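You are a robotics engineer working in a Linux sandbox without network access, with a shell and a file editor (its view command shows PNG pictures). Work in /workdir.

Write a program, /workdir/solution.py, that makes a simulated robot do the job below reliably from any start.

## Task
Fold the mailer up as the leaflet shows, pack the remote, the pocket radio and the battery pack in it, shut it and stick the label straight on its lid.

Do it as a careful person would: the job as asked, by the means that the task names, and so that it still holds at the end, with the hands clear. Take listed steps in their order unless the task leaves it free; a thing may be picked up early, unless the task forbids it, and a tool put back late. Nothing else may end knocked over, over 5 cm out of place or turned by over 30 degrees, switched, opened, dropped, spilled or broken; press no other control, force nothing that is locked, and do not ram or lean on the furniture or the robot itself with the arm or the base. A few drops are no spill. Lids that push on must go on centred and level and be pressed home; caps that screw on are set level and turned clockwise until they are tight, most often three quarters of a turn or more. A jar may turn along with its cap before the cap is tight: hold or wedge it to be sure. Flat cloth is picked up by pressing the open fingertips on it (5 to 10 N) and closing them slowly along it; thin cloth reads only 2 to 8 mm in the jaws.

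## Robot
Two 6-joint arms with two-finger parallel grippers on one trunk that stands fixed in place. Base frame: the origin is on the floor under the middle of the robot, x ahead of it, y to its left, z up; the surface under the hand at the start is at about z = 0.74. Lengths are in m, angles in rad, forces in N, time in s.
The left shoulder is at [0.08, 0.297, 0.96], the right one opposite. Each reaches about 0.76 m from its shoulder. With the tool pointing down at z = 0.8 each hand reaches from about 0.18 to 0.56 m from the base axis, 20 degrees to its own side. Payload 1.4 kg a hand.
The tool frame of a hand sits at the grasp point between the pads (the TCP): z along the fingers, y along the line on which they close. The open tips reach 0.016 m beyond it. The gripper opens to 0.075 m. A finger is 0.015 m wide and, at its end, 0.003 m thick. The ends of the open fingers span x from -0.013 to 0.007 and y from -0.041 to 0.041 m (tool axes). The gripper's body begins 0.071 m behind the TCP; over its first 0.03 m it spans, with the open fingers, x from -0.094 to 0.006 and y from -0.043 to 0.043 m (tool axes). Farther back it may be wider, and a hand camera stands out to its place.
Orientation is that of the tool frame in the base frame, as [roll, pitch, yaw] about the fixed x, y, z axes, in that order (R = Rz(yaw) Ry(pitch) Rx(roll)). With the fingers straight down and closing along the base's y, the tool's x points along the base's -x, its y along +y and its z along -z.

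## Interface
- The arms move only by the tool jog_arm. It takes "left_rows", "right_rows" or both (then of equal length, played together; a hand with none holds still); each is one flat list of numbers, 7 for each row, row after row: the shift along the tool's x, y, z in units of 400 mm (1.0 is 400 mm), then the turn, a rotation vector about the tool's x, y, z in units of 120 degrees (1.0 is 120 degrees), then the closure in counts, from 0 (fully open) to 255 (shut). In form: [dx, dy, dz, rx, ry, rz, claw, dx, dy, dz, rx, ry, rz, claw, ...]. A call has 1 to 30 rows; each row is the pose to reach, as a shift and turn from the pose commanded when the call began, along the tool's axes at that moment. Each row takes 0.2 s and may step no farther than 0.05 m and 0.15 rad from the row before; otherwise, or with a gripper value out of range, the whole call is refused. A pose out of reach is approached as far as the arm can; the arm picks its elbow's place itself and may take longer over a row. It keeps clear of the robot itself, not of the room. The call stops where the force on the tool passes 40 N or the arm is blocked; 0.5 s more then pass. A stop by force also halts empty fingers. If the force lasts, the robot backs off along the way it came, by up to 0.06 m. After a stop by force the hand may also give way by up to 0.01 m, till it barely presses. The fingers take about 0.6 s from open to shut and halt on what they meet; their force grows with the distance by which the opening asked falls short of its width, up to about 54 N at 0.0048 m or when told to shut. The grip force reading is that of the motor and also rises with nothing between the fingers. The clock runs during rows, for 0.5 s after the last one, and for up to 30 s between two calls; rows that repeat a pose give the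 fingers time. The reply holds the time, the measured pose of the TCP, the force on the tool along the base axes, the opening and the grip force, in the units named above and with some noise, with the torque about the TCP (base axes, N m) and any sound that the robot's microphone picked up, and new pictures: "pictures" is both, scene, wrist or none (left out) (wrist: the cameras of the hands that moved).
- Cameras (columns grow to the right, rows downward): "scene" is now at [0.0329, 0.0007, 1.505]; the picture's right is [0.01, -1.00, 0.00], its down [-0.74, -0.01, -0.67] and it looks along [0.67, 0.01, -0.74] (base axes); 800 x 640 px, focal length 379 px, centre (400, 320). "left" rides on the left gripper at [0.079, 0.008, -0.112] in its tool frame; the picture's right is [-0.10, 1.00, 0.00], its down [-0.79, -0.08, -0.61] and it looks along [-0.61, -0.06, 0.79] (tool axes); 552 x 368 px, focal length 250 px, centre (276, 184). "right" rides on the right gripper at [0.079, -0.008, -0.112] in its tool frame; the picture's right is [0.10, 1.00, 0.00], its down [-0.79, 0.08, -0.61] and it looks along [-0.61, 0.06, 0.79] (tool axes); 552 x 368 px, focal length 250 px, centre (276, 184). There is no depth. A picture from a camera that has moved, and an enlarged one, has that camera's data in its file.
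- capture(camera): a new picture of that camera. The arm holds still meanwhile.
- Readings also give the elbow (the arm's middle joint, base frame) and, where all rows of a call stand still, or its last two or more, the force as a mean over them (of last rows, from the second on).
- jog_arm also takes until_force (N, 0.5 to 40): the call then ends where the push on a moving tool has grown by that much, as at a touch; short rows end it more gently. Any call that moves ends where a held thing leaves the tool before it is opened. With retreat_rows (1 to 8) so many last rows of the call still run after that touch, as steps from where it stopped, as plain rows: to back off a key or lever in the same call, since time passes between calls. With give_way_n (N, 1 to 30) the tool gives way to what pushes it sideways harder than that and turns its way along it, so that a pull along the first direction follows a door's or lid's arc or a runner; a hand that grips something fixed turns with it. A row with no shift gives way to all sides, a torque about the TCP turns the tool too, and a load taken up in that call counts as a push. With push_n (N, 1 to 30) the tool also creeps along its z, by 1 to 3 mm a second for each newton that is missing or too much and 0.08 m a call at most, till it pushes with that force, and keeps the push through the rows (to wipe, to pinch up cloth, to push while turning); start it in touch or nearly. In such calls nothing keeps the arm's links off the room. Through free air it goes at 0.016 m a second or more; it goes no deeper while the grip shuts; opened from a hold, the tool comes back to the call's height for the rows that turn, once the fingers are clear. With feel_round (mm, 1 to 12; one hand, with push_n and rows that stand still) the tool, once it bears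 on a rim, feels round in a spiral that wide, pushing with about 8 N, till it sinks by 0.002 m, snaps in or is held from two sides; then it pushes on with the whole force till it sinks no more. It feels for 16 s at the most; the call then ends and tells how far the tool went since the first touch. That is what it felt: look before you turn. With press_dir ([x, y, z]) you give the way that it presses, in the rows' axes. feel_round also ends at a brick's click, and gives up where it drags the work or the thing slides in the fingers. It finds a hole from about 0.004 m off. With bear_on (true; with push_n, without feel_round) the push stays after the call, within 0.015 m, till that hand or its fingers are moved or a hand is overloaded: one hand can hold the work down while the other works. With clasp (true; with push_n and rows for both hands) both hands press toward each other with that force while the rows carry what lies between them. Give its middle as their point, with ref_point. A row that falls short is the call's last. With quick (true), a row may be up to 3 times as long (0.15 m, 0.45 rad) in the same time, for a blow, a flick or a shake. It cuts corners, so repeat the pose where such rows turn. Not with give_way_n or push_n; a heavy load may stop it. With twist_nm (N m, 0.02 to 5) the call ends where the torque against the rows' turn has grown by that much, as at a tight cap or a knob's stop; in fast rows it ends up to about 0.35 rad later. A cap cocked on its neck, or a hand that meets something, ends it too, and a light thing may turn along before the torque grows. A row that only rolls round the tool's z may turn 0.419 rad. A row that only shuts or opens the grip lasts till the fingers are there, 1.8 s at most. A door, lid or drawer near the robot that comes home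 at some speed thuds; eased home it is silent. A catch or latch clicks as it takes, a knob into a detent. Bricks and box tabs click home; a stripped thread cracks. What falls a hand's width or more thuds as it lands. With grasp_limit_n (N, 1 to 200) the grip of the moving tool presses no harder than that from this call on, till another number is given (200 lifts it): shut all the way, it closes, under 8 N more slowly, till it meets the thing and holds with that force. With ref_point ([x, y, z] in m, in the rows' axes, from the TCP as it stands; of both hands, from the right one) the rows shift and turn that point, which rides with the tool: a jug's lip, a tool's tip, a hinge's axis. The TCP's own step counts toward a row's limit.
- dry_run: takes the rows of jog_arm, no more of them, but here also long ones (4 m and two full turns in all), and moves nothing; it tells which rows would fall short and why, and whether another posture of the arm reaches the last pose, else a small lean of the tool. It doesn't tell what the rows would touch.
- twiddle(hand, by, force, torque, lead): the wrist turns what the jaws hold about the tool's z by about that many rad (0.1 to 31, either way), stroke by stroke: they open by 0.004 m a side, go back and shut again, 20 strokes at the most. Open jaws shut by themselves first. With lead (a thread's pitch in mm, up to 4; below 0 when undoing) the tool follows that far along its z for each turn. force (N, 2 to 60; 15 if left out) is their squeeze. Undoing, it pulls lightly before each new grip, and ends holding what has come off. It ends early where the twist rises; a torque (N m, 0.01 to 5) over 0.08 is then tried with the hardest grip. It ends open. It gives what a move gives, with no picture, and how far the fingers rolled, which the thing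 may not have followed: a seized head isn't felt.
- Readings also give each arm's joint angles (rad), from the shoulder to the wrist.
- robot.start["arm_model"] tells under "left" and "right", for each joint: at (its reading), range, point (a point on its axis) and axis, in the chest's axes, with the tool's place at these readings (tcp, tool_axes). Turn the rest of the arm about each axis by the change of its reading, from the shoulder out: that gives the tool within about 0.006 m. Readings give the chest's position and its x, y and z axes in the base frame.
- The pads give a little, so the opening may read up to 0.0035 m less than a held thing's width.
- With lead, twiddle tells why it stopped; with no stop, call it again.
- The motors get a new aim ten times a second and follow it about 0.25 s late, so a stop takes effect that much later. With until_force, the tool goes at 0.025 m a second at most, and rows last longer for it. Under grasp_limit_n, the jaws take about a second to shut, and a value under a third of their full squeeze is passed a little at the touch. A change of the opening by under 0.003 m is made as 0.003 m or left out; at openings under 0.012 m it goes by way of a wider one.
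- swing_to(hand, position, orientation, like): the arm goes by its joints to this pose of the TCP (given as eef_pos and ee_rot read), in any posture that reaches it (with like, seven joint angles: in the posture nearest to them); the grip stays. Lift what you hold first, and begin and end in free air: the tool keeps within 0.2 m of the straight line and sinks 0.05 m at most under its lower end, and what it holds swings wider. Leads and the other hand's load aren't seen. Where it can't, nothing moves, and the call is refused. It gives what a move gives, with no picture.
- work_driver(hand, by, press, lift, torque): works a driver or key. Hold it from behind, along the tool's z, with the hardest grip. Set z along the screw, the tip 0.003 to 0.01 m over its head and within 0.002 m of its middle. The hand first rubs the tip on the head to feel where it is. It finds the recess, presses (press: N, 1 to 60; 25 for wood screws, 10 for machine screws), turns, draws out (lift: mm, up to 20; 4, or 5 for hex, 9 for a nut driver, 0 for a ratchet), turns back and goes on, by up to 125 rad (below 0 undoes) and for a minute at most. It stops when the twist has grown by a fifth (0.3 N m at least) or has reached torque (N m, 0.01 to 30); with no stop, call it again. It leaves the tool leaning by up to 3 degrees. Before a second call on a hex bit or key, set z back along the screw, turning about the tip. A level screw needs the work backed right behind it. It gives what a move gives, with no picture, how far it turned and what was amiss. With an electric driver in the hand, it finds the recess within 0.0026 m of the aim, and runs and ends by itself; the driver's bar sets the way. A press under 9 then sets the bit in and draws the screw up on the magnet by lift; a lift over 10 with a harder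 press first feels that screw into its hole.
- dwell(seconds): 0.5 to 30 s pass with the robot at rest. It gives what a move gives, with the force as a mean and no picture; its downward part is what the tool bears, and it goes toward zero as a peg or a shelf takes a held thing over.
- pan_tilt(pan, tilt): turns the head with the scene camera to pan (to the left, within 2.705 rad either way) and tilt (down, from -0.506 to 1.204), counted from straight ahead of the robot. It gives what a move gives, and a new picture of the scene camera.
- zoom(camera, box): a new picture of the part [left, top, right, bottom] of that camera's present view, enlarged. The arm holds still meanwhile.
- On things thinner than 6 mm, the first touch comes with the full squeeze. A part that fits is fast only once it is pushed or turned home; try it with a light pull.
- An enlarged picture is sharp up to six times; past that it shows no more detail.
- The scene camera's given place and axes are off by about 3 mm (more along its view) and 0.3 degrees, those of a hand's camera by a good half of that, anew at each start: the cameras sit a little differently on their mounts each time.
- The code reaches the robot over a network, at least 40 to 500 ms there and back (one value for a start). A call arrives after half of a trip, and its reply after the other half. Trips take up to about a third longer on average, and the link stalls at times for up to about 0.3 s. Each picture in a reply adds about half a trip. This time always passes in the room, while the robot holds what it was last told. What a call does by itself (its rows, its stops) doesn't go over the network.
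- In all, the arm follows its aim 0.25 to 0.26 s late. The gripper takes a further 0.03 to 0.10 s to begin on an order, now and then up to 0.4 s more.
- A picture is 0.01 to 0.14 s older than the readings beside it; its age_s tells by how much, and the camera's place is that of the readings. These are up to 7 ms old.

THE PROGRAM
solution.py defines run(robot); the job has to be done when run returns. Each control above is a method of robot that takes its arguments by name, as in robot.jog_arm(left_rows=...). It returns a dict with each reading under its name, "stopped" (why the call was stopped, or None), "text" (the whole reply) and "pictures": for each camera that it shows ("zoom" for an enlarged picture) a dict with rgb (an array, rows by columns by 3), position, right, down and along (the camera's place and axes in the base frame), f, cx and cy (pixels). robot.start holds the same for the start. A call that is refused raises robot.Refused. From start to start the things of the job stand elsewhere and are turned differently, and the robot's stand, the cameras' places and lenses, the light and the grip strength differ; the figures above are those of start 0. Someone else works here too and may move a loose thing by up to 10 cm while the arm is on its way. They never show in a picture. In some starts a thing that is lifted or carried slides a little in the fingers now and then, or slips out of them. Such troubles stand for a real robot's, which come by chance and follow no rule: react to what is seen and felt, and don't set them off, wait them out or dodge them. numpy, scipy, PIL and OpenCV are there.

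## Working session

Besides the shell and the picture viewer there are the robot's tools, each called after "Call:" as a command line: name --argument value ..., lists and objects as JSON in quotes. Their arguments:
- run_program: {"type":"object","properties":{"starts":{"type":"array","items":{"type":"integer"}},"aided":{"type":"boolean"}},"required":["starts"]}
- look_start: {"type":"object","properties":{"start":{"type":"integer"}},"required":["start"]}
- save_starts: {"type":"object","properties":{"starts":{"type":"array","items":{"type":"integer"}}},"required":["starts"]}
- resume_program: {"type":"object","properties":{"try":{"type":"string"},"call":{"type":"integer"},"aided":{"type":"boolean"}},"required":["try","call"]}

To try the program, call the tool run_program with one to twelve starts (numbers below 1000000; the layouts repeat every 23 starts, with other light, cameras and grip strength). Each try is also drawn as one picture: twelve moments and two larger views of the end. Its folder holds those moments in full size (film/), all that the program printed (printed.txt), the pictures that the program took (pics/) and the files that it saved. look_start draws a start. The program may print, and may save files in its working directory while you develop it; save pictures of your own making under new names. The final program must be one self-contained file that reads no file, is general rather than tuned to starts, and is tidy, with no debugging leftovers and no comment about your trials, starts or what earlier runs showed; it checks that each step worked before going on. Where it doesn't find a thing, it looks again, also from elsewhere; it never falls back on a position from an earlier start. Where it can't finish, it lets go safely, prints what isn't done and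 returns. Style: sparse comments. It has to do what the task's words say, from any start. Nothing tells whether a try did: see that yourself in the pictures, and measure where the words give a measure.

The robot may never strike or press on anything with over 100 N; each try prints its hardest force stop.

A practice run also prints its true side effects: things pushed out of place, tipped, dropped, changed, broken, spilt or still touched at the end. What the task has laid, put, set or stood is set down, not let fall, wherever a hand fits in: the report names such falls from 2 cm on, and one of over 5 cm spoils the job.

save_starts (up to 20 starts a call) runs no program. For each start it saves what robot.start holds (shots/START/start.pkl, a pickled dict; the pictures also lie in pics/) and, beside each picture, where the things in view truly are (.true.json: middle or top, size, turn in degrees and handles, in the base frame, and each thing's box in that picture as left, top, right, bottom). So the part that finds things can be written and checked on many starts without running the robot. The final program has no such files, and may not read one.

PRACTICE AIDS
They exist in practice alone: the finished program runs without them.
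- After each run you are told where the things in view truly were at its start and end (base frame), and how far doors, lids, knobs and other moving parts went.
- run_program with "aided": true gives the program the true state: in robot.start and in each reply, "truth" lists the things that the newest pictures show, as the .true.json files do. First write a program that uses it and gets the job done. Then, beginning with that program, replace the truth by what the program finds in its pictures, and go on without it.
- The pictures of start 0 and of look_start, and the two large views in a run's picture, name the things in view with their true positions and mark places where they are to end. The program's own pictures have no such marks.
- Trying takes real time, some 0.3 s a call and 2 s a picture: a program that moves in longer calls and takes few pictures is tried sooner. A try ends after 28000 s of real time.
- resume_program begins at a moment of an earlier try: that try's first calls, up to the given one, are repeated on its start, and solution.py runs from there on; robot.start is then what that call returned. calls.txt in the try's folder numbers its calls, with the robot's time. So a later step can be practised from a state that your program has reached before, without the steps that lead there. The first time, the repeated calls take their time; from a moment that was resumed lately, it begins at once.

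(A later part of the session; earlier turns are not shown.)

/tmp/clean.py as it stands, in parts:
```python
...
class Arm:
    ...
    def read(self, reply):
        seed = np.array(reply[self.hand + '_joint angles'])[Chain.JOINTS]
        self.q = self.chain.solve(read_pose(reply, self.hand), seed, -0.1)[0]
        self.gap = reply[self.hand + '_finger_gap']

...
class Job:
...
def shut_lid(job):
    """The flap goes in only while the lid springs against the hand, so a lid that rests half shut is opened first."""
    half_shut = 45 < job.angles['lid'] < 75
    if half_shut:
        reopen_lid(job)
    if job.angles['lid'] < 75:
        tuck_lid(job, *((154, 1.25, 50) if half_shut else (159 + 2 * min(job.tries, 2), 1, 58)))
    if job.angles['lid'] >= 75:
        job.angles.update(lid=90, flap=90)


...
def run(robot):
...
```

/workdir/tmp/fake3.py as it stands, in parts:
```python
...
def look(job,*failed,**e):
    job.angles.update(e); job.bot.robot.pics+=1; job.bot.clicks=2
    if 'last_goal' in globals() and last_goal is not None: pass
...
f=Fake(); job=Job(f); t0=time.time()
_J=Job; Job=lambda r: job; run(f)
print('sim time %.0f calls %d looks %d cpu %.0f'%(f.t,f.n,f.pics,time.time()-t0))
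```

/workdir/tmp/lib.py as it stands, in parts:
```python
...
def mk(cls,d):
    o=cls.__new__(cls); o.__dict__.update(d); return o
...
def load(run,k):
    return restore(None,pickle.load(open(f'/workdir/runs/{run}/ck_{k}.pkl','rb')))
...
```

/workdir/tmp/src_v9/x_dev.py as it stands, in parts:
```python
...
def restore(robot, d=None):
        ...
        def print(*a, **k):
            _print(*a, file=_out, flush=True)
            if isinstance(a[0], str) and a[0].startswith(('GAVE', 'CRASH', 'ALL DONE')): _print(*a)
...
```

```bash
cd /workdir && sed -i 's/(159 + 2 \* min(job.tries, 2), 1, 58)/(157.3 + 2 * min(job.tries, 2), 1.07, 54)/' src/h_shut.py && grep -n "157.3" src/h_shut.py && python3 - <<'E'
f=open('/workdir/tmp/fake3.py').read()
f=f.replace("_J=Job; Job=lambda r: job; run(f)","_d=job.__dict__; Job.__init__=lambda s,r: setattr(s,'__dict__',_d); run(f)")
open('/workdir/tmp/fake3.py','w').write(f)
E
python3 tmp/strip.py /tmp/clean.py >/dev/null; export OMP_NUM_THREADS=1 OPENBLAS_NUM_THREADS=1; (REOPEN=1 timeout 250 python3 tmp/fake3.py 1 > /tmp/f5.txt 2>&1 & timeout 250 python3 tmp/fake3.py 16 > /tmp/f18.txt 2>&1; wait); for f in /tmp/f5.txt /tmp/f18.txt; do grep -v "   call \|FAKE" $f | tail -8 | cut -c1-200; done
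```

```text
104:        tuck_lid(job, *((154, 1.25, 50) if half_shut else (157.3 + 2 * min(job.tries, 2), 1.07, 54)))
low [ 0.228 -0.577] high [0.948 0.716]
  SET remote [0.42 0.5 ]
  SET radio [0.3 0.6]
  SET remote [0.427 0.14 ]
  SET radio [0.371 0.112]
  SET battery pack [0.369 0.192]
  REOPEN
sim time 973 calls 388 looks 41 cpu 41
low [ 0.231 -0.622] high [0.948 0.671]
  SET radio [0.44 0.44]
  SET remote [0.38 0.54]
  SET battery pack [0.3 0.6]
  SET remote [0.427 0.07 ]
  SET radio [0.371 0.042]
  SET battery pack [0.369 0.122]
sim time 932 calls 390 looks 40 cpu 40
```

```bash
cd /workdir && cat > tmp/d8.py <<'E'
# the clean build's real look() on saved pictures of a shut, a half-shut and an open lid
exec(open('tmp/lib.py').read())
audit=lambda *a: None
for run,n,args,exp in (('063_start78',572,[{'lid':56,'flap':45}],dict(lid=90,flap=90)),('063_start74',465,[{'lid':56,'flap':45}],dict(lid=90,flap=90)),
                       ('063_start74',440,[{'lid':90,'flap':90},{'lid':56}],dict(lid=12,flap=39)),('063_start74',490,[{'lid':90,'flap':90},{'lid':56}],dict(lid=12,flap=39)),
                       ('063_start78',546,[{'lid':90,'flap':90},{'lid':56}],dict(lid=12,flap=39)),('063_start72',415,[{'lid':90,'flap':90},{'lid':56,'flap':45}],dict(lid=28,flap=60))):
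    d=pickle.load(open(f'runs/{run}/v{n}.pkl','rb')); job=restore(None,d['state']); view=mk(View,d['view']); view.rgb=cv2.imread(f'runs/{run}/v{n}.png')[...,::-1].copy()
    job.bot.overview=lambda *a: view; job.free_view=lambda: None; job.angles.update(lid=25,flap=40)
    job.look(*args,**exp); print(run,n,'lid %.0f flap %.0f'%(job.angles['lid'],job.angles['flap']),job.B[:2,3])
E
python3 tmp/d8.py
```

```text
063_start78 572 lid 90 flap 90 [0.4142 0.0495]
063_start74 465 lid 56 flap 39 [0.3883 0.0428]
063_start74 440 lid -1 flap 43 [0.393  0.0394]
063_start74 490 lid 56 flap 35 [0.3934 0.0375]
063_start78 546 lid 84 flap 90 [0.3907 0.0508]
063_start72 415 lid 2 flap 38 [0.3956 0.0528]
```

```bash
cd /workdir && cp -r src tmp/src_v10 && python3 tmp/strip.py && python3 tmp/lint.py solution.py | head -3 && cp solution.py tmp/solution_B.py
```

```text
2514 lines
print(f'{what}: {lack:.0f} degrees short')
print(f'{what}: {trouble}')
print(f'Stopped by {trouble!r}. Not done: ' + ', '.join(step[0] for step in todo))
print(f'The hands are not parked: {trouble}')
unused globals []
attrs never read set()
longest [175, 176, 182, 182, 184]
```

Call:
run_program --starts '[93,94,96,99,102,103,104,106,107,109,111,112]' --aided false

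```text
start 93: the program ran to its end; ended at 1286 s after 576 calls; force stops 0; side effects: none; picture: runs/064_start93/film.png
truly, at the start (base frame, m): mailer middle [0.403, 0.129, 0.741], turned -123.0 degrees; remote middle [0.476, 0.436, 0.748], turned -10.0 degrees; mailer inside top [0.406, 0.127, 0.743], turned -123.0 degrees; pocket radio middle [0.316, 0.432, 0.749], turned -54.0 degrees; battery pack middle [0.642, 0.488, 0.748], turned 87.0 degrees; label middle [0.345, -0.22, 0.815], turned -88.0 degrees; mailer right wall top middle [0.308, -0.015, 0.741], turned to 0.0 degrees (shut 90.0, open 0.0); mailer right inner wall middle [0.289, -0.044, 0.741], turned to 0.0 degrees (shut 90.0, open 0.0); mailer right outer wall middle [0.328, 0.015, 0.741], turned to 0.0 degrees (shut 90.0, open 0.0); mailer right front ear middle [0.253, 0.074, 0.741], turned to -0.0 degrees (shut 90.0, open 0.0); mailer right back ear middle [0.412, -0.031, 0.741], turned to 0.0 degrees (shut 90.0, open 0.0); mailer front wall middle [0.323, 0.182, 0.741], turned to 0.0 degrees (shut 90.0, open 0.0); mailer left front ear middle [0.394, 0.289, 0.741], turned to -0.0 degrees (shut 90.0, open 0.0); label feeder middle [0.371, -0.219, 0.777], turned -88.0 degrees; mailer back wall middle [0.484, 0.076, 0.741], turned to -0.0 degrees (shut 90.0, open 0.0); mailer right lid wing middle [0.5, -0.074, 0.741], turned to 0.0 degrees (shut 90.0, open 0.0)
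truly, at the end (base frame, m): mailer middle [0.394, 0.141, 0.741], turned -87.0 degrees; remote middle [0.433, 0.143, 0.751], turned 93.0 degrees; mailer inside top [0.398, 0.142, 0.743], turned -87.0 degrees; pocket radio middle [0.377, 0.11, 0.752], turned 91.0 degrees; battery pack middle [0.376, 0.196, 0.751], turned 3.0 degrees; label middle [0.394, 0.12, 0.806], turned -87.0 degrees; label feeder middle [0.371, -0.219, 0.777], turned -88.0 degrees; mailer left wall top middle [0.389, 0.242, 0.807], turned to 84.5 degrees (shut 90.0, open 0.0); mailer left front ear middle [0.354, 0.24, 0.773], turned to 89.6 degrees (shut 90.0, open 0.0); mailer left outer wall middle [0.389, 0.245, 0.774], turned to 89.6 degrees (shut 90.0, open 0.0); mailer left inner wall middle [0.389, 0.238, 0.775], turned to 94.8 degrees (shut 90.0, open 0.0); mailer left lid wing middle [0.39, 0.233, 0.78], turned to 90.6 degrees (shut 90.0, open 0.0); mailer front wall middle [0.33, 0.138, 0.774], turned to 89.4 degrees (shut 90.0, open 0.0); mailer tuck flap middle [0.333, 0.139, 0.773], turned to 88.2 degrees (shut 90.0, open 0.0); mailer lid middle [0.395, 0.141, 0.804], turned to 91.4 degrees (shut 90.0, open 0.0)
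truly, parts that move: mailer right wall top turns from 90 (shut) to 0 (open) degrees: 0 at the start, -0.3 to 98.2 on the way, 82.8 at the end; mailer right inner wall turns from 90 (shut) to 0 (open) degrees: 0 at the start, 0 to 109.4 on the way, 96.5 at the end; mailer right outer wall turns from 90 (shut) to 0 (open) degrees: 0 at the start, -1 to 90.4 on the way, 89.6 at the end; mailer right front ear turns from 90 (shut) to 0 (open) degrees: -0 at the start, -5.8 to 152.5 on the way, 89.6 at the end; mailer right back ear turns from 90 (shut) to 0 (open) degrees: 0 at the start, -29.9 to 151.3 on the way, 89.6 at the end; mailer front wall turns from 90 (shut) to 0 (open) degrees: 0 at the start, 0 to 137.7 on the way, 89.4 at the end; mailer left front ear turns from 90 (shut) to 0 (open) degrees: -0 at the start, -5.8 to 146.8 on the way, 89.6 at the end; mailer back wall turns from 90 (shut) to 0 (open) degrees: -0 at the start, -0.9 to 148.8 on the way, 90.7 at the end
crease the front wall: 14 degrees short
crease the front wall: 8 degrees short
crease the back wall: a hand met something
raise the back wall: 6 degrees short
fold a left ear in: 38 degrees short
stand the lid up: 9 degrees short

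start 94: the program ran to its end; ended at 1163 s after 519 calls; force stops 0; side effects: none; picture: runs/064_start94/film.png
truly, at the start (base frame, m): mailer middle [0.427, -0.012, 0.741], turned -122.0 degrees; remote middle [0.558, 0.328, 0.748], turned -49.0 degrees; mailer inside top [0.43, -0.014, 0.743], turned -122.0 degrees; pocket radio middle [0.673, 0.246, 0.749], turned -87.0 degrees; battery pack middle [0.362, 0.213, 0.748], turned -10.0 degrees; label middle [0.482, -0.397, 0.815], turned -112.0 degrees; mailer left front ear middle [0.416, 0.148, 0.741], turned to -0.0 degrees (shut 90.0, open 0.0); mailer front wall middle [0.346, 0.04, 0.741], turned to 0.0 degrees (shut 90.0, open 0.0); mailer left outer wall middle [0.5, 0.103, 0.741], turned to 0.0 degrees (shut 90.0, open 0.0); mailer left wall top middle [0.519, 0.133, 0.741], turned to 0.0 degrees (shut 90.0, open 0.0); mailer left inner wall middle [0.538, 0.163, 0.741], turned to 0.0 degrees (shut 90.0, open 0.0); label feeder middle [0.507, -0.406, 0.777], turned -112.0 degrees; mailer left back ear middle [0.576, 0.046, 0.741], turned to 0.0 degrees (shut 90.0, open 0.0); mailer right front ear middle [0.278, -0.07, 0.741], turned to -0.0 degrees (shut 90.0, open 0.0); mailer back wall middle [0.509, -0.064, 0.741], turned to -0.0 degrees (shut 90.0, open 0.0); mailer right inner wall middle [0.316, -0.187, 0.741], turned to 0.0 degrees (shut 90.0, open 0.0)
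truly, at the end (base frame, m): mailer middle [0.396, 0.059, 0.741], turned -88.0 degrees; remote middle [0.438, 0.057, 0.751], turned -88.0 degrees; mailer inside top [0.4, 0.059, 0.743], turned -88.0 degrees; pocket radio middle [0.379, 0.027, 0.752], turned -92.0 degrees; battery pack middle [0.375, 0.111, 0.751], turned -88.0 degrees; label middle [0.399, 0.037, 0.806], turned -88.0 degrees; label feeder middle [0.507, -0.406, 0.777], turned -112.0 degrees; mailer left wall top middle [0.393, 0.16, 0.807], turned to 83.2 degrees (shut 90.0, open 0.0); mailer left front ear middle [0.357, 0.158, 0.773], turned to 89.6 degrees (shut 90.0, open 0.0); mailer left outer wall middle [0.393, 0.163, 0.774], turned to 89.6 degrees (shut 90.0, open 0.0); mailer left inner wall middle [0.393, 0.156, 0.775], turned to 96.1 degrees (shut 90.0, open 0.0); mailer left lid wing middle [0.394, 0.151, 0.78], turned to 91.3 degrees (shut 90.0, open 0.0)
truly, parts that move: mailer left front ear turns from 90 (shut) to 0 (open) degrees: -0 at the start, -6.2 to 148.8 on the way, 89.6 at the end; mailer front wall turns from 90 (shut) to 0 (open) degrees: 0 at the start, 0 to 137.9 on the way, 89.4 at the end; mailer left outer wall turns from 90 (shut) to 0 (open) degrees: 0 at the start, 0 to 90.4 on the way, 89.6 at the end; mailer left wall top turns from 90 (shut) to 0 (open) degrees: 0 at the start, 0 to 98.2 on the way, 83.2 at the end; mailer left inner wall turns from 90 (shut) to 0 (open) degrees: 0 at the start, 0 to 106.3 on the way, 96.1 at the end; mailer left back ear turns from 90 (shut) to 0 (open) degrees: 0 at the start, -23.1 to 149.6 on the way, 89.6 at the end; mailer right front ear turns from 90 (shut) to 0 (open) degrees: -0 at the start, -6.2 to 150.1 on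 the way, 89.6 at the end; mailer back wall turns from 90 (shut) to 0 (open) degrees: -0 at the start, -0.7 to 146.2 on the way, 90.7 at the end
lay the mailer straight: a pose is out of the left arm's reach
raise the back wall: 1 degrees short
fold a left ear in: 28 degrees short
fold a right ear in: 55 degrees short

start 96: the program ran to its end; ended at 1170 s after 540 calls; force stops 1, the hardest at 40 N; side effects: none; picture: runs/064_start96/film.png
truly, at the start (base frame, m): mailer middle [0.327, 0.101, 0.741], turned -93.0 degrees; remote middle [0.611, 0.345, 0.748], turned -1.0 degrees; mailer inside top [0.331, 0.101, 0.743], turned -93.0 degrees; pocket radio middle [0.382, 0.483, 0.749], turned 133.0 degrees; battery pack middle [0.589, 0.482, 0.748], turned -155.0 degrees; label middle [0.536, -0.203, 0.815], turned -112.0 degrees; mailer right front ear middle [0.227, -0.023, 0.741], turned to -0.0 degrees (shut 90.0, open 0.0); mailer right outer wall middle [0.321, -0.035, 0.741], turned to 0.0 degrees (shut 90.0, open 0.0); mailer right wall top middle [0.32, -0.071, 0.741], turned to 0.0 degrees (shut 90.0, open 0.0); mailer front wall middle [0.231, 0.105, 0.741], turned to 0.0 degrees (shut 90.0, open 0.0); mailer right inner wall middle [0.318, -0.106, 0.741], turned to 0.0 degrees (shut 90.0, open 0.0); mailer right back ear middle [0.417, -0.032, 0.741], turned to 0.0 degrees (shut 90.0, open 0.0); mailer left inner wall middle [0.337, 0.308, 0.741], turned to 0.0 degrees (shut 90.0, open 0.0); mailer back wall middle [0.424, 0.097, 0.741], turned to -0.0 degrees (shut 90.0, open 0.0); mailer left wall top middle [0.335, 0.273, 0.741], turned to 0.0 degrees (shut 90.0, open 0.0); mailer left outer wall middle [0.334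, 0.237, 0.741], turned to 0.0 degrees (shut 90.0, open 0.0)
truly, at the end (base frame, m): mailer middle [0.394, 0.047, 0.741], turned -92.0 degrees; remote middle [0.434, 0.046, 0.751], turned -90.0 degrees; mailer inside top [0.398, 0.046, 0.743], turned -92.0 degrees; pocket radio middle [0.376, 0.02, 0.752], turned -92.0 degrees; battery pack middle [0.376, 0.102, 0.751], turned 89.0 degrees; label middle [0.396, 0.027, 0.806], turned -91.0 degrees; mailer left wall top middle [0.397, 0.147, 0.807], turned to 81.4 degrees (shut 90.0, open 0.0); mailer left front ear middle [0.361, 0.148, 0.773], turned to 89.6 degrees (shut 90.0, open 0.0); mailer left outer wall middle [0.397, 0.15, 0.774], turned to 89.6 degrees (shut 90.0, open 0.0); mailer left inner wall middle [0.396, 0.143, 0.776], turned to 97.9 degrees (shut 90.0, open 0.0); mailer left lid wing middle [0.397, 0.139, 0.78], turned to 89.1 degrees (shut 90.0, open 0.0)
truly, parts that move: mailer right front ear turns from 90 (shut) to 0 (open) degrees: -0 at the start, -5.5 to 154.1 on the way, 89.6 at the end; mailer right outer wall turns from 90 (shut) to 0 (open) degrees: 0 at the start, -0.5 to 90.4 on the way, 89.6 at the end; mailer right wall top turns from 90 (shut) to 0 (open) degrees: 0 at the start, -0.5 to 98.1 on the way, 85.2 at the end; mailer front wall turns from 90 (shut) to 0 (open) degrees: 0 at the start, 0 to 137.6 on the way, 89.4 at the end; mailer right inner wall turns from 90 (shut) to 0 (open) degrees: 0 at the start, 0 to 100 on the way, 94.2 at the end; mailer right back ear turns from 90 (shut) to 0 (open) degrees: 0 at the start, -26.4 to 150.1 on the way, 89.6 at the end; mailer left inner wall turns from 90 (shut) to 0 (open) degrees: 0 at the start, -0.1 to 98.7 on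 the way, 97.9 at the end; mailer back wall turns from 90 (shut) to 0 (open) degrees: -0 at the start, -0.7 to 147.4 on the way, 90.8 at the end
crease the front wall: 14 degrees short
crease the front wall: 13 degrees short
crease the front wall: a hand met something
raise the back wall: 1 degrees short
fold a left ear in: 36 degrees short
fold a right ear in: 20 degrees short
fold a right ear in: 16 degrees short

start 99: the program ran to its end; ended at 1285 s after 565 calls; force stops 1, the hardest at 40 N; side effects: none; picture: runs/064_start99/film.png
truly, at the start (base frame, m): mailer middle [0.415, -0.078, 0.741], turned -86.0 degrees; remote middle [0.583, 0.295, 0.748], turned 92.0 degrees; mailer inside top [0.419, -0.078, 0.743], turned -86.0 degrees; pocket radio middle [0.312, 0.284, 0.749], turned 96.0 degrees; battery pack middle [0.566, 0.155, 0.748], turned -42.0 degrees; label middle [0.486, -0.407, 0.815], turned -80.0 degrees; mailer front wall middle [0.319, -0.085, 0.741], turned to 0.0 degrees (shut 90.0, open 0.0); mailer right front ear middle [0.329, -0.213, 0.741], turned to -0.0 degrees (shut 90.0, open 0.0); mailer left inner wall middle [0.4, 0.128, 0.741], turned to 0.0 degrees (shut 90.0, open 0.0); mailer left wall top middle [0.403, 0.093, 0.741], turned to 0.0 degrees (shut 90.0, open 0.0); mailer right outer wall middle [0.425, -0.214, 0.741], turned to 0.0 degrees (shut 90.0, open 0.0); mailer left outer wall middle [0.405, 0.057, 0.741], turned to 0.0 degrees (shut 90.0, open 0.0); mailer right wall top middle [0.427, -0.25, 0.741], turned to 0.0 degrees (shut 90.0, open 0.0); mailer left front ear middle [0.311, 0.043, 0.741], turned to -0.0 degrees (shut 90.0, open 0.0); mailer right inner wall middle [0.43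, -0.285, 0.741], turned to 0.0 degrees (shut 90.0, open 0.0); mailer back wall middle [0.511, -0.071, 0.741], turned to -0.0 degrees (shut 90.0, open 0.0)
truly, at the end (base frame, m): mailer middle [0.401, 0.043, 0.741], turned -89.0 degrees; remote middle [0.442, 0.044, 0.751], turned -89.0 degrees; mailer inside top [0.405, 0.043, 0.743], turned -89.0 degrees; pocket radio middle [0.384, 0.012, 0.752], turned -89.0 degrees; battery pack middle [0.382, 0.096, 0.751], turned -90.0 degrees; label middle [0.396, 0.021, 0.806], turned -89.0 degrees; label feeder middle [0.512, -0.402, 0.777], turned -80.0 degrees; mailer left wall top middle [0.4, 0.143, 0.807], turned to 82.4 degrees (shut 90.0, open 0.0); mailer left front ear middle [0.364, 0.143, 0.773], turned to 89.6 degrees (shut 90.0, open 0.0); mailer left outer wall middle [0.4, 0.147, 0.774], turned to 89.6 degrees (shut 90.0, open 0.0); mailer left inner wall middle [0.4, 0.139, 0.775], turned to 96.9 degrees (shut 90.0, open 0.0); mailer left lid wing middle [0.4, 0.135, 0.78], turned to 89.1 degrees (shut 90.0, open 0.0)
truly, parts that move: mailer front wall turns from 90 (shut) to 0 (open) degrees: 0 at the start, 0 to 135.3 on the way, 89.4 at the end; mailer right front ear turns from 90 (shut) to 0 (open) degrees: -0 at the start, -1.9 to 152.4 on the way, 89.6 at the end; mailer left inner wall turns from 90 (shut) to 0 (open) degrees: 0 at the start, 0 to 107.4 on the way, 96.9 at the end; mailer left wall top turns from 90 (shut) to 0 (open) degrees: 0 at the start, 0 to 98.3 on the way, 82.4 at the end; mailer right outer wall turns from 90 (shut) to 0 (open) degrees: 0 at the start, -0.6 to 90.4 on the way, 89.6 at the end; mailer left outer wall turns from 90 (shut) to 0 (open) degrees: 0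 at the start, 0 to 90.4 on the way, 89.6 at the end; mailer right wall top turns from 90 (shut) to 0 (open) degrees: 0 at the start, -0.4 to 97.8 on the way, 82.1 at the end; mailer left front ear turns from 90 (shut) to 0 (open) degrees: -0 at the start, -1.9 to 150.4 on the way, 89.6 at the end
crease the front wall: a hand met something
crease the front wall: 4 degrees short
raise the back wall: 4 degrees short
raise the back wall: 1 degrees short

start 102: the program ran to its end; ended at 1227 s after 539 calls; force stops 0; side effects: none; picture: runs/064_start102/film.png
truly, at the start (base frame, m): mailer middle [0.391, -0.102, 0.741], turned -87.0 degrees; remote middle [0.361, 0.38, 0.748], turned -149.0 degrees; mailer inside top [0.395, -0.101, 0.743], turned -87.0 degrees; pocket radio middle [0.286, 0.229, 0.749], turned -46.0 degrees; battery pack middle [0.539, 0.112, 0.748], turned -2.0 degrees; label middle [0.362, -0.46, 0.815], turned -52.0 degrees; mailer front wall middle [0.295, -0.107, 0.741], turned to 0.0 degrees (shut 90.0, open 0.0); mailer left inner wall middle [0.381, 0.105, 0.741], turned to 0.0 degrees (shut 90.0, open 0.0); mailer left wall top middle [0.382, 0.07, 0.741], turned to 0.0 degrees (shut 90.0, open 0.0); mailer left front ear middle [0.29, 0.022, 0.741], turned to -0.0 degrees (shut 90.0, open 0.0); mailer right front ear middle [0.303, -0.235, 0.741], turned to -0.0 degrees (shut 90.0, open 0.0); mailer left outer wall middle [0.384, 0.034, 0.741], turned to 0.0 degrees (shut 90.0, open 0.0); mailer right outer wall middle [0.398, -0.237, 0.741], turned to 0.0 degrees (shut 90.0, open 0.0); mailer right wall top middle [0.4, -0.273, 0.741], turned to 0.0 degrees (shut 90.0, open 0.0); mailer back wall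 middle [0.488, -0.097, 0.741], turned to -0.0 degrees (shut 90.0, open 0.0); mailer left back ear middle [0.48, 0.032, 0.741], turned to 0.0 degrees (shut 90.0, open 0.0)
truly, at the end (base frame, m): mailer middle [0.389, 0.047, 0.741], turned -76.0 degrees; remote middle [0.429, 0.054, 0.751], turned 104.0 degrees; pocket radio middle [0.379, 0.017, 0.752], turned -75.0 degrees; battery pack middle [0.359, 0.095, 0.751], turned -78.0 degrees; label middle [0.392, 0.027, 0.806], turned -77.0 degrees; label feeder middle [0.383, -0.443, 0.777], turned -52.0 degrees; mailer left wall top middle [0.366, 0.145, 0.807], turned to 85.1 degrees (shut 90.0, open 0.0); mailer left front ear middle [0.331, 0.136, 0.773], turned to 89.6 degrees (shut 90.0, open 0.0); mailer left outer wall middle [0.365, 0.148, 0.774], turned to 89.6 degrees (shut 90.0, open 0.0); mailer left inner wall middle [0.367, 0.141, 0.775], turned to 94.2 degrees (shut 90.0, open 0.0); mailer left lid wing middle [0.368, 0.136, 0.78], turned to 91.2 degrees (shut 90.0, open 0.0)
truly, parts that move: mailer front wall turns from 90 (shut) to 0 (open) degrees: 0 at the start, 0 to 136.8 on the way, 89.4 at the end; mailer left inner wall turns from 90 (shut) to 0 (open) degrees: 0 at the start, -0.1 to 98.8 on the way, 94.2 at the end; mailer left wall top turns from 90 (shut) to 0 (open) degrees: 0 at the start, -0.1 to 99.9 on the way, 85.1 at the end; mailer left front ear turns from 90 (shut) to 0 (open) degrees: -0 at the start, -4.2 to 150.3 on the way, 89.6 at the end; mailer right front ear turns from 90 (shut) to 0 (open) degrees: -0 at the start, -4.2 to 149.4 on the way, 89.6 at the end; mailer left outer wall turns from 90 (shut) to 0 (open) degrees: 0 at the start, 0 to 90.4 on the way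, 89.6 at the end; mailer right outer wall turns from 90 (shut) to 0 (open) degrees: 0 at the start, -0.7 to 90.4 on the way, 89.6 at the end; mailer right wall top turns from 90 (shut) to 0 (open) degrees: 0 at the start, -0.4 to 98.1 on the way, 84.2 at the end
crease the front wall: 14 degrees short
crease the front wall: 7 degrees short
raise the back wall: 3 degrees short
fold a left ear in: 38 degrees short
stand the lid up: 10 degrees short

start 103: the program ran to its end; ended at 1079 s after 492 calls; force stops 0; side effects: none; picture: runs/064_start103/film.png
truly, at the start (base frame, m): mailer middle [0.421, 0.061, 0.741], turned -60.0 degrees; remote middle [0.629, 0.505, 0.748], turned -86.0 degrees; mailer inside top [0.424, 0.063, 0.743], turned -60.0 degrees; pocket radio middle [0.362, 0.342, 0.749], turned 143.0 degrees; battery pack middle [0.486, 0.521, 0.748], turned 176.0 degrees; label middle [0.539, -0.327, 0.815], turned -72.0 degrees; mailer left inner wall middle [0.317, 0.24, 0.741], turned to 0.0 degrees (shut 90.0, open 0.0); mailer left wall top middle [0.335, 0.209, 0.741], turned to 0.0 degrees (shut 90.0, open 0.0); mailer left outer wall middle [0.353, 0.178, 0.741], turned to 0.0 degrees (shut 90.0, open 0.0); mailer left back ear middle [0.439, 0.22, 0.741], turned to 0.0 degrees (shut 90.0, open 0.0); mailer left front ear middle [0.274, 0.125, 0.741], turned to -0.0 degrees (shut 90.0, open 0.0); mailer left lid wing middle [0.53, 0.257, 0.741], turned to 0.0 degrees (shut 90.0, open 0.0); mailer back wall middle [0.505, 0.109, 0.741], turned to -0.0 degrees (shut 90.0, open 0.0); mailer front wall middle [0.337, 0.013, 0.741], turned to 0.0 degrees (shut 90.0, open 0.0); label feeder middle [0.563, -0.319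, 0.777], turned -72.0 degrees; mailer lid middle [0.587, 0.156, 0.741], turned to -0.0 degrees (shut 90.0, open 0.0)
truly, at the end (base frame, m): mailer middle [0.395, 0.048, 0.741], turned -90.0 degrees; remote middle [0.435, 0.052, 0.751], turned 92.0 degrees; pocket radio middle [0.377, 0.018, 0.752], turned 90.0 degrees; battery pack middle [0.375, 0.098, 0.751], turned 91.0 degrees; label middle [0.397, 0.025, 0.806], turned -90.0 degrees; mailer left wall top middle [0.395, 0.148, 0.807], turned to 81.8 degrees (shut 90.0, open 0.0); mailer left front ear middle [0.36, 0.148, 0.773], turned to 89.6 degrees (shut 90.0, open 0.0); mailer left outer wall middle [0.395, 0.152, 0.774], turned to 89.6 degrees (shut 90.0, open 0.0); mailer left inner wall middle [0.395, 0.145, 0.775], turned to 97.5 degrees (shut 90.0, open 0.0); label feeder middle [0.563, -0.319, 0.777], turned -72.0 degrees; mailer left lid wing middle [0.396, 0.14, 0.78], turned to 91.4 degrees (shut 90.0, open 0.0)
truly, parts that move: mailer left inner wall turns from 90 (shut) to 0 (open) degrees: 0 at the start, 0 to 109.4 on the way, 97.5 at the end; mailer left wall top turns from 90 (shut) to 0 (open) degrees: 0 at the start, 0 to 100 on the way, 81.8 at the end; mailer left outer wall turns from 90 (shut) to 0 (open) degrees: 0 at the start, 0 to 90.4 on the way, 89.6 at the end; mailer left back ear turns from 90 (shut) to 0 (open) degrees: 0 at the start, -24.8 to 149.9 on the way, 89.6 at the end; mailer left front ear turns from 90 (shut) to 0 (open) degrees: -0 at the start, -4.4 to 151.3 on the way, 89.6 at the end; mailer left lid wing turns from 90 (shut) to 0 (open) degrees: 0 at the start, 0 to 157.4 on the way, 91.4 at the end; mailer back wall turns from 90 (shut) to 0 (open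) degrees: -0 at the start, -0.8 to 147 on the way, 90.7 at the end; mailer front wall turns from 90 (shut) to 0 (open) degrees: 0 at the start, 0 to 136.9 on the way, 89.4 at the end
raise the back wall: 6 degrees short
fold a left ear in: 34 degrees short

start 104: the program ran to its end; ended at 1206 s after 532 calls; force stops 1, the hardest at 40 N; side effects: none; picture: runs/064_start104/film.png
truly, at the start (base frame, m): mailer middle [0.449, 0.077, 0.741], turned -110.0 degrees; remote middle [0.414, 0.432, 0.748], turned 77.0 degrees; mailer inside top [0.452, 0.076, 0.743], turned -110.0 degrees; pocket radio middle [0.545, 0.373, 0.749], turned -29.0 degrees; battery pack middle [0.657, 0.389, 0.748], turned 9.0 degrees; label middle [0.668, -0.373, 0.815], turned -53.0 degrees; mailer right front ear middle [0.316, -0.012, 0.741], turned to -0.0 degrees (shut 90.0, open 0.0); mailer right wall top middle [0.391, -0.085, 0.741], turned to 0.0 degrees (shut 90.0, open 0.0); mailer right inner wall middle [0.379, -0.118, 0.741], turned to 0.0 degrees (shut 90.0, open 0.0); mailer right outer wall middle [0.403, -0.051, 0.741], turned to 0.0 degrees (shut 90.0, open 0.0); mailer front wall middle [0.358, 0.109, 0.741], turned to 0.0 degrees (shut 90.0, open 0.0); mailer right back ear middle [0.495, -0.076, 0.741], turned to 0.0 degrees (shut 90.0, open 0.0); mailer back wall middle [0.54, 0.045, 0.741], turned to -0.0 degrees (shut 90.0, open 0.0); mailer left front ear middle [0.402, 0.23, 0.741], turned to -0.0 degrees (shut 90.0, open 0.0); mailer right lid wing middle [0.591, -0.097, 0.741], turned to 0.0 degrees (shut 90.0, open 0.0); mailer left outer wall middle [0.494, 0.205, 0.741], turned to 0.0 degrees (shut 90.0, open 0.0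)
truly, at the end (base frame, m): mailer middle [0.432, 0.046, 0.741], turned -89.0 degrees; remote middle [0.47, 0.045, 0.751], turned -89.0 degrees; mailer inside top [0.436, 0.046, 0.743], turned -89.0 degrees; pocket radio middle [0.414, 0.018, 0.752], turned -89.0 degrees; battery pack middle [0.411, 0.101, 0.751], turned -90.0 degrees; label middle [0.436, 0.023, 0.806], turned -89.0 degrees; mailer left front ear middle [0.396, 0.145, 0.773], turned to 89.6 degrees (shut 90.0, open 0.0); mailer left wall top middle [0.431, 0.146, 0.807], turned to 81.8 degrees (shut 90.0, open 0.0)
truly, parts that move: mailer right front ear turns from 90 (shut) to 0 (open) degrees: -0 at the start, -4.5 to 151.1 on the way, 89.6 at the end; mailer right wall top turns from 90 (shut) to 0 (open) degrees: 0 at the start, -0.4 to 98.2 on the way, 82.1 at the end; mailer right inner wall turns from 90 (shut) to 0 (open) degrees: 0 at the start, 0 to 107.2 on the way, 97.2 at the end; mailer right outer wall turns from 90 (shut) to 0 (open) degrees: 0 at the start, -0.5 to 90.4 on the way, 89.6 at the end; mailer front wall turns from 90 (shut) to 0 (open) degrees: 0 at the start, 0 to 136.9 on the way, 89.3 at the end; mailer right back ear turns from 90 (shut) to 0 (open) degrees: 0 at the start, -28.2 to 152.7 on the way, 89.6 at the end; mailer back wall turns from 90 (shut) to 0 (open) degrees: -0 at the start, -0.7 to 148.6 on the way, 90.7 at the end; mailer left front ear turns from 90 (shut) to 0 (open) degrees: -0 at the start, -4.5 to 150.3 on the way, 89.6 at the end
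crease the front wall: 14 degrees short
crease the front wall: a hand met something
crease the front wall: 1 degrees short
fold a left ear in: 37 degrees short

start 106: the program ran to its end; ended at 1098 s after 508 calls; force stops 0; side effects: none; picture: runs/064_start106/film.png
truly, at the start (base frame, m): mailer middle [0.423, -0.101, 0.741], turned -118.0 degrees; remote middle [0.63, 0.219, 0.748], turned 175.0 degrees; mailer inside top [0.427, -0.103, 0.743], turned -118.0 degrees; pocket radio middle [0.491, 0.217, 0.749], turned 69.0 degrees; battery pack middle [0.648, -0.001, 0.748], turned -24.0 degrees; label middle [0.567, -0.483, 0.815], turned -50.0 degrees; mailer right front ear middle [0.279, -0.171, 0.741], turned to -0.0 degrees (shut 90.0, open 0.0); mailer front wall middle [0.338, -0.056, 0.741], turned to 0.0 degrees (shut 90.0, open 0.0); mailer right outer wall middle [0.36, -0.221, 0.741], turned to 0.0 degrees (shut 90.0, open 0.0); mailer right wall top middle [0.343, -0.253, 0.741], turned to 0.0 degrees (shut 90.0, open 0.0); mailer right inner wall middle [0.327, -0.284, 0.741], turned to 0.0 degrees (shut 90.0, open 0.0); mailer right back ear middle [0.448, -0.259, 0.741], turned to 0.0 degrees (shut 90.0, open 0.0); mailer back wall middle [0.509, -0.146, 0.741], turned to -0.0 degrees (shut 90.0, open 0.0); mailer left front ear middle [0.399, 0.057, 0.741], turned to -0.0 degrees (shut 90.0, open 0.0); mailer left outer wall middle [0.487, 0.019, 0.741], turned to 0.0 degrees (shut 90.0, open 0.0); mailer left wall top middle [0.503, 0.051, 0.741], turned to 0.0 degrees (shut 90.0, open 0.0)
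truly, at the end (base frame, m): mailer middle [0.389, 0.048, 0.741], turned -62.0 degrees; remote middle [0.425, 0.066, 0.751], turned 120.0 degrees; mailer inside top [0.392, 0.05, 0.743], turned -62.0 degrees; pocket radio middle [0.386, 0.016, 0.752], turned -62.0 degrees; battery pack middle [0.346, 0.086, 0.751], turned -62.0 degrees; label middle [0.402, 0.028, 0.806], turned -62.0 degrees; mailer left wall top middle [0.341, 0.136, 0.807], turned to 81.4 degrees (shut 90.0, open 0.0); mailer left outer wall middle [0.34, 0.139, 0.774], turned to 89.6 degrees (shut 90.0, open 0.0); mailer left inner wall middle [0.343, 0.132, 0.776], turned to 97.9 degrees (shut 90.0, open 0.0); mailer left lid wing middle [0.345, 0.129, 0.78], turned to 89.1 degrees (shut 90.0, open 0.0); mailer left front ear middle [0.31, 0.119, 0.773], turned to 89.6 degrees (shut 90.0, open 0.0); label feeder middle [0.587, -0.467, 0.777], turned -50.0 degrees
truly, parts that move: mailer right front ear turns from 90 (shut) to 0 (open) degrees: -0 at the start, -5.3 to 151.3 on the way, 89.6 at the end; mailer front wall turns from 90 (shut) to 0 (open) degrees: 0 at the start, 0 to 137.4 on the way, 89.3 at the end; mailer right outer wall turns from 90 (shut) to 0 (open) degrees: 0 at the start, -0.6 to 90.4 on the way, 89.6 at the end; mailer right wall top turns from 90 (shut) to 0 (open) degrees: 0 at the start, -0.4 to 98.1 on the way, 81.5 at the end; mailer right inner wall turns from 90 (shut) to 0 (open) degrees: 0 at the start, 0 to 98.9 on the way, 97.8 at the end; mailer right back ear turns from 90 (shut) to 0 (open) degrees: 0 at the start, -20.8 to 150.7 on the way, 89.6 at the end; mailer back wall turns from 90 (shut) to 0 (open) degrees: -0 at the start, -0.6 to 145.3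 on the way, 90.7 at the end; mailer left front ear turns from 90 (shut) to 0 (open) degrees: -0 at the start, -5.3 to 150.4 on the way, 89.6 at the end
raise the back wall: 1 degrees short
fold a left ear in: 36 degrees short

start 107: the program ran to its end; ended at 1522 s after 710 calls; force stops 3, the hardest at 40 N; side effects: none; picture: runs/064_start107/film.png
truly, at the start (base frame, m): mailer middle [0.49, 0.039, 0.741], turned 37.0 degrees; remote middle [0.481, 0.398, 0.748], turned -100.0 degrees; mailer inside top [0.488, 0.042, 0.743], turned 37.0 degrees; pocket radio middle [0.605, 0.378, 0.749], turned -82.0 degrees; battery pack middle [0.603, 0.478, 0.748], turned 123.0 degrees; label middle [0.436, -0.329, 0.815], turned -82.0 degrees; label feeder middle [0.461, -0.325, 0.777], turned -82.0 degrees; mailer left inner wall middle [0.325, -0.086, 0.741], turned to 0.0 degrees (shut 90.0, open 0.0); mailer left front ear middle [0.445, -0.115, 0.741], turned to -0.0 degrees (shut 90.0, open 0.0); mailer tuck flap middle [0.32, 0.264, 0.741], turned to -0.0 degrees (shut 90.0, open 0.0); mailer left wall top middle [0.353, -0.065, 0.741], turned to 0.0 degrees (shut 90.0, open 0.0); mailer left outer wall middle [0.382, -0.043, 0.741], turned to -0.0 degrees (shut 90.0, open 0.0); mailer right lid wing middle [0.467, 0.262, 0.741], turned to 0.0 degrees (shut 90.0, open 0.0)
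truly, at the end (base frame, m): mailer middle [0.424, 0.057, 0.741], turned -88.0 degrees; remote middle [0.465, 0.056, 0.751], turned 93.0 degrees; mailer inside top [0.428, 0.057, 0.743], turned -88.0 degrees; pocket radio middle [0.408, 0.027, 0.752], turned 92.0 degrees; battery pack middle [0.403, 0.112, 0.751], turned 1.0 degrees; label middle [0.419, 0.035, 0.806], turned -88.0 degrees; label feeder middle [0.461, -0.325, 0.777], turned -82.0 degrees; mailer left wall top middle [0.421, 0.157, 0.807], turned to 82.8 degrees (shut 90.0, open 0.0); mailer left front ear middle [0.385, 0.156, 0.773], turned to 89.6 degrees (shut 90.0, open 0.0); mailer left outer wall middle [0.421, 0.161, 0.774], turned to 89.6 degrees (shut 90.0, open 0.0); mailer left inner wall middle [0.421, 0.153, 0.775], turned to 96.5 degrees (shut 90.0, open 0.0); mailer left lid wing middle [0.421, 0.149, 0.78], turned to 89.8 degrees (shut 90.0, open 0.0)
truly, parts that move: mailer left inner wall turns from 90 (shut) to 0 (open) degrees: 0 at the start, 0 to 105.9 on the way, 96.5 at the end; mailer left front ear turns from 90 (shut) to 0 (open) degrees: -0 at the start, -4.5 to 152 on the way, 89.6 at the end; mailer tuck flap turns from 90 (shut) to 0 (open) degrees: -0 at the start, -0 to 124.8 on the way, 88.4 at the end; mailer left wall top turns from 90 (shut) to 0 (open) degrees: 0 at the start, -0.1 to 98.3 on the way, 82.8 at the end; mailer left outer wall turns from 90 (shut) to 0 (open) degrees: -0 at the start, -0.1 to 90.4 on the way, 89.6 at the end; mailer right lid wing turns from 90 (shut) to 0 (open) degrees: 0 at the start, -12.2 to 153.4 on the way, 89.8 at the end; mailer lid turns from 90 (shut) to 0 (open) degrees: -0 at the start, -44.3 to 91.5 on the way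, 91.2 at the end; mailer left lid wing turns from 90 (shut) to 0 (open) degrees: 0 at the start, -2 to 153.5 on the way, 89.8 at the end
crease the front wall: 14 degrees short
crease the front wall: 14 degrees short
crease the front wall: 14 degrees short
crease the front wall: a hand met something
crease the front wall: 15 degrees short
crease the front wall: a hand met something
crease the front wall: 10 degrees short
crease the front wall: a hand met something
fold a left ear in: 37 degrees short
stand the lid up: 9 degrees short

start 109: the program ran to its end; ended at 1148 s after 489 calls; force stops 0; side effects: none; picture: runs/064_start109/film.png
truly, at the start (base frame, m): mailer middle [0.451, 0.028, 0.741], turned 156.0 degrees; remote middle [0.39, 0.325, 0.748], turned 90.0 degrees; mailer inside top [0.449, 0.024, 0.743], turned 156.0 degrees; pocket radio middle [0.521, 0.345, 0.749], turned -101.0 degrees; battery pack middle [0.549, 0.239, 0.748], turned 156.0 degrees; label middle [0.405, -0.385, 0.815], turned -90.0 degrees; mailer right lid wing middle [0.266, -0.099, 0.741], turned to 0.0 degrees (shut 90.0, open 0.0); mailer right back ear middle [0.294, -0.006, 0.741], turned to 0.0 degrees (shut 90.0, open 0.0); mailer lid middle [0.372, -0.146, 0.741], turned to 0.0 degrees (shut 90.0, open 0.0); mailer back wall middle [0.411, -0.06, 0.741], turned to -0.0 degrees (shut 90.0, open 0.0); mailer right outer wall middle [0.327, 0.084, 0.741], turned to 0.0 degrees (shut 90.0, open 0.0); mailer right wall top middle [0.294, 0.099, 0.741], turned to 0.0 degrees (shut 90.0, open 0.0); mailer right inner wall middle [0.262, 0.114, 0.741], turned to 0.0 degrees (shut 90.0, open 0.0); mailer right front ear middle [0.373, 0.168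, 0.741], turned to -0.0 degrees (shut 90.0, open 0.0); mailer tuck flap middle [0.334, -0.229, 0.741], turned to -0.0 degrees (shut 90.0, open 0.0); mailer left lid wing middle [0.477, -0.195, 0.741], turned to 0.0 degrees (shut 90.0, open 0.0)
truly, at the end (base frame, m): mailer middle [0.393, 0.045, 0.741], turned -92.0 degrees; remote middle [0.434, 0.04, 0.751], turned 89.0 degrees; pocket radio middle [0.375, 0.016, 0.752], turned 89.0 degrees; battery pack middle [0.376, 0.098, 0.751], turned -2.0 degrees; label middle [0.391, 0.023, 0.806], turned -91.0 degrees; label feeder middle [0.431, -0.385, 0.777], turned -90.0 degrees; mailer left wall top middle [0.396, 0.145, 0.807], turned to 83.3 degrees (shut 90.0, open 0.0); mailer left front ear middle [0.361, 0.146, 0.773], turned to 89.6 degrees (shut 90.0, open 0.0); mailer left outer wall middle [0.396, 0.149, 0.774], turned to 89.6 degrees (shut 90.0, open 0.0); mailer left inner wall middle [0.396, 0.141, 0.775], turned to 96.0 degrees (shut 90.0, open 0.0); mailer left lid wing middle [0.397, 0.137, 0.78], turned to 89.1 degrees (shut 90.0, open 0.0)
truly, parts that move: mailer right lid wing turns from 90 (shut) to 0 (open) degrees: 0 at the start, -24 to 153.4 on the way, 89.9 at the end; mailer right back ear turns from 90 (shut) to 0 (open) degrees: 0 at the start, -23.7 to 151.6 on the way, 89.6 at the end; mailer lid turns from 90 (shut) to 0 (open) degrees: 0 at the start, -43.6 to 91.5 on the way, 91.4 at the end; mailer back wall turns from 90 (shut) to 0 (open) degrees: -0 at the start, -0.7 to 146.6 on the way, 90.7 at the end; mailer right outer wall turns from 90 (shut) to 0 (open) degrees: 0 at the start, -0.6 to 90.4 on the way, 89.6 at the end; mailer right wall top turns from 90 (shut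) to 0 (open) degrees: 0 at the start, -0.7 to 98 on the way, 83.2 at the end; mailer right inner wall turns from 90 (shut) to 0 (open) degrees: 0 at the start, 0 to 107.8 on the way, 96.1 at the end; mailer right front ear turns from 90 (shut) to 0 (open) degrees: -0 at the start, -4.9 to 153.2 on the way, 89.6 at the end
fold a left ear in: 38 degrees short

start 111: the program ran to its end; ended at 1345 s after 530 calls; force stops 1, the hardest at 40 N; side effects: none; picture: runs/064_start111/film.png
truly, at the start (base frame, m): mailer middle [0.4, -0.008, 0.741], turned -72.0 degrees; remote middle [0.437, 0.304, 0.748], turned 79.0 degrees; mailer inside top [0.403, -0.007, 0.743], turned -72.0 degrees; pocket radio middle [0.678, 0.426, 0.749], turned -9.0 degrees; battery pack middle [0.539, 0.316, 0.748], turned -7.0 degrees; label middle [0.5, -0.38, 0.815], turned -53.0 degrees; label feeder middle [0.521, -0.364, 0.777], turned -53.0 degrees; mailer right front ear middle [0.35, -0.16, 0.741], turned to -0.0 degrees (shut 90.0, open 0.0); mailer right inner wall middle [0.465, -0.205, 0.741], turned to 0.0 degrees (shut 90.0, open 0.0); mailer right wall top middle [0.454, -0.171, 0.741], turned to 0.0 degrees (shut 90.0, open 0.0); mailer left inner wall middle [0.334, 0.188, 0.741], turned to 0.0 degrees (shut 90.0, open 0.0); mailer right outer wall middle [0.442, -0.137, 0.741], turned to 0.0 degrees (shut 90.0, open 0.0); mailer left wall top middle [0.345, 0.155, 0.741], turned to 0.0 degrees (shut 90.0, open 0.0)
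truly, at the end (base frame, m): mailer middle [0.39, 0.04, 0.741], turned -78.0 degrees; remote middle [0.427, 0.046, 0.751], turned -77.0 degrees; pocket radio middle [0.376, 0.007, 0.752], turned -79.0 degrees; battery pack middle [0.359, 0.089, 0.751], turned -77.0 degrees; label middle [0.39, 0.019, 0.806], turned -78.0 degrees; label feeder middle [0.521, -0.364, 0.777], turned -53.0 degrees; mailer left wall top middle [0.369, 0.138, 0.807], turned to 82.2 degrees (shut 90.0, open 0.0); mailer left front ear middle [0.334, 0.131, 0.773], turned to 89.6 degrees (shut 90.0, open 0.0); mailer left outer wall middle [0.368, 0.141, 0.774], turned to 89.6 degrees (shut 90.0, open 0.0); mailer left inner wall middle [0.37, 0.134, 0.775], turned to 97.1 degrees (shut 90.0, open 0.0); mailer left lid wing middle [0.371, 0.131, 0.78], turned to 89.1 degrees (shut 90.0, open 0.0)
truly, parts that move: mailer right front ear turns from 90 (shut) to 0 (open) degrees: -0 at the start, -0.6 to 151.3 on the way, 89.6 at the end; mailer right inner wall turns from 90 (shut) to 0 (open) degrees: 0 at the start, 0 to 103.4 on the way, 94.9 at the end; mailer right wall top turns from 90 (shut) to 0 (open) degrees: 0 at the start, -0.4 to 98.3 on the way, 84.5 at the end; mailer left inner wall turns from 90 (shut) to 0 (open) degrees: 0 at the start, 0 to 109 on the way, 97.1 at the end; mailer right outer wall turns from 90 (shut) to 0 (open) degrees: 0 at the start, -0.6 to 90.4 on the way, 89.6 at the end; mailer left wall top turns from 90 (shut) to 0 (open) degrees: 0 at the start, 0 to 99.9 on the way, 82.2 at the end; mailer left outer wall turns from 90 (shut) to 0 (open) degrees: 0 at the start, -0.1 to 90.4 on the way, 89.6 at the end; mailer left back ear turns from 90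 (shut) to 0 (open) degrees: 0 at the start, -29.6 to 148.7 on the way, 89.6 at the end
raise the back wall: 0 degrees short
fold a left ear in: 36 degrees short
fold a left ear in: 37 degrees short
lock the left side: a hand met something

start 112: the program ran to its end; ended at 1220 s after 515 calls; force stops 0; side effects: none; picture: runs/064_start112/film.png
truly, at the start (base frame, m): mailer middle [0.381, -0.013, 0.741], turned -109.0 degrees; remote middle [0.466, 0.384, 0.748], turned -158.0 degrees; mailer inside top [0.385, -0.014, 0.743], turned -109.0 degrees; pocket radio middle [0.303, 0.35, 0.749], turned -60.0 degrees; battery pack middle [0.333, 0.22, 0.748], turned 100.0 degrees; label middle [0.457, -0.351, 0.815], turned -102.0 degrees; mailer left front ear middle [0.334, 0.14, 0.741], turned to -0.0 degrees (shut 90.0, open 0.0); label feeder middle [0.482, -0.356, 0.777], turned -102.0 degrees; mailer left inner wall middle [0.45, 0.183, 0.741], turned to 0.0 degrees (shut 90.0, open 0.0); mailer left wall top middle [0.438, 0.149, 0.741], turned to 0.0 degrees (shut 90.0, open 0.0); mailer left outer wall middle [0.426, 0.115, 0.741], turned to 0.0 degrees (shut 90.0, open 0.0); mailer right inner wall middle [0.312, -0.208, 0.741], turned to 0.0 degrees (shut 90.0, open 0.0); mailer front wall middle [0.29, 0.019, 0.741], turned to 0.0 degrees (shut 90.0, open 0.0); mailer right wall top middle [0.324, -0.175, 0.741], turned to 0.0 degrees (shut 90.0, open 0.0); mailer left back ear middle [0.514, 0.077, 0.741], turned to 0.0 degrees (shut 90.0, open 0.0); mailer right outer wall middle [0.336, -0.141, 0.741], turned to 0.0 degrees (shut 90.0, open 0.0)
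truly, at the end (base frame, m): mailer middle [0.401, 0.052, 0.741], turned -88.0 degrees; remote middle [0.442, 0.055, 0.751], turned 92.0 degrees; pocket radio middle [0.384, 0.023, 0.752], turned -88.0 degrees; battery pack middle [0.381, 0.106, 0.751], turned 1.0 degrees; label middle [0.401, 0.031, 0.806], turned -88.0 degrees; label feeder middle [0.482, -0.356, 0.777], turned -102.0 degrees; mailer left wall top middle [0.398, 0.153, 0.807], turned to 80.9 degrees (shut 90.0, open 0.0); mailer left front ear middle [0.362, 0.152, 0.773], turned to 89.6 degrees (shut 90.0, open 0.0); mailer left outer wall middle [0.398, 0.156, 0.774], turned to 89.6 degrees (shut 90.0, open 0.0); mailer left inner wall middle [0.398, 0.149, 0.776], turned to 98.4 degrees (shut 90.0, open 0.0); mailer left lid wing middle [0.399, 0.144, 0.78], turned to 90.5 degrees (shut 90.0, open 0.0)
truly, parts that move: mailer left front ear turns from 90 (shut) to 0 (open) degrees: -0 at the start, -6.3 to 148.7 on the way, 89.6 at the end; mailer left inner wall turns from 90 (shut) to 0 (open) degrees: 0 at the start, 0 to 109.6 on the way, 98.4 at the end; mailer left wall top turns from 90 (shut) to 0 (open) degrees: 0 at the start, 0 to 98.5 on the way, 80.9 at the end; mailer left outer wall turns from 90 (shut) to 0 (open) degrees: 0 at the start, -0.1 to 90.4 on the way, 89.6 at the end; mailer right inner wall turns from 90 (shut) to 0 (open) degrees: 0 at the start, 0 to 98.9 on the way, 97.7 at the end; mailer front wall turns from 90 (shut) to 0 (open) degrees: 0 at the start, 0 to 137.9 on the way, 89.4 at the end; mailer right wall top turns from 90 (shut) to 0 (open) degrees: 0 at the start, -0.6 to 98.4 on the way, 81.6 at the end; mailer left back ear turns from 90 (shut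) to 0 (open) degrees: 0 at the start, -24.7 to 156.7 on the way, 89.6 at the end
crease the front wall: 14 degrees short
crease the front wall: 5 degrees short
raise the back wall: 1 degrees short
```

```bash
cd /workdir && cmp solution.py tmp/solution_B.py && cmp solution.py runs/064_start112/solution.py && python3 - <<'E'
import cv2,numpy as np,glob,json
S=[]
for s in (93,94,96,99,102,103,104,106,107,109,111,112):
    fs=sorted(glob.glob(f'/workdir/runs/064_start{s}/pics/*.png')+glob.glob(f'/workdir/runs/064_start{s}/pics/*.jpg'),key=lambda f:int(f.split('/')[-1].split('_')[0]))
    im=cv2.imread(fs[-2]); im=cv2.resize(im,(450,360),interpolation=cv2.INTER_AREA)
    cv2.putText(im,f'{s} '+fs[-2].split('/')[-1],(5,20),0,0.6,(0,255,255),2); S.append(im)
cv2.imwrite('/workdir/tmp/v.png',np.vstack([np.hstack(S[i:i+4]) for i in (0,4,8)]))
E
grep -l "Not done\|not parked" runs/064_start*/printed.txt; grep -c "met something" runs/064_start*/printed.txt
```

```text
runs/064_start102/printed.txt:0
runs/064_start103/printed.txt:0
runs/064_start104/printed.txt:1
runs/064_start106/printed.txt:0
runs/064_start107/printed.txt:3
runs/064_start109/printed.txt:0
runs/064_start111/printed.txt:1
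runs/064_start112/printed.txt:0
runs/064_start93/printed.txt:1
runs/064_start94/printed.txt:0
runs/064_start96/printed.txt:1
runs/064_start99/printed.txt:1
```

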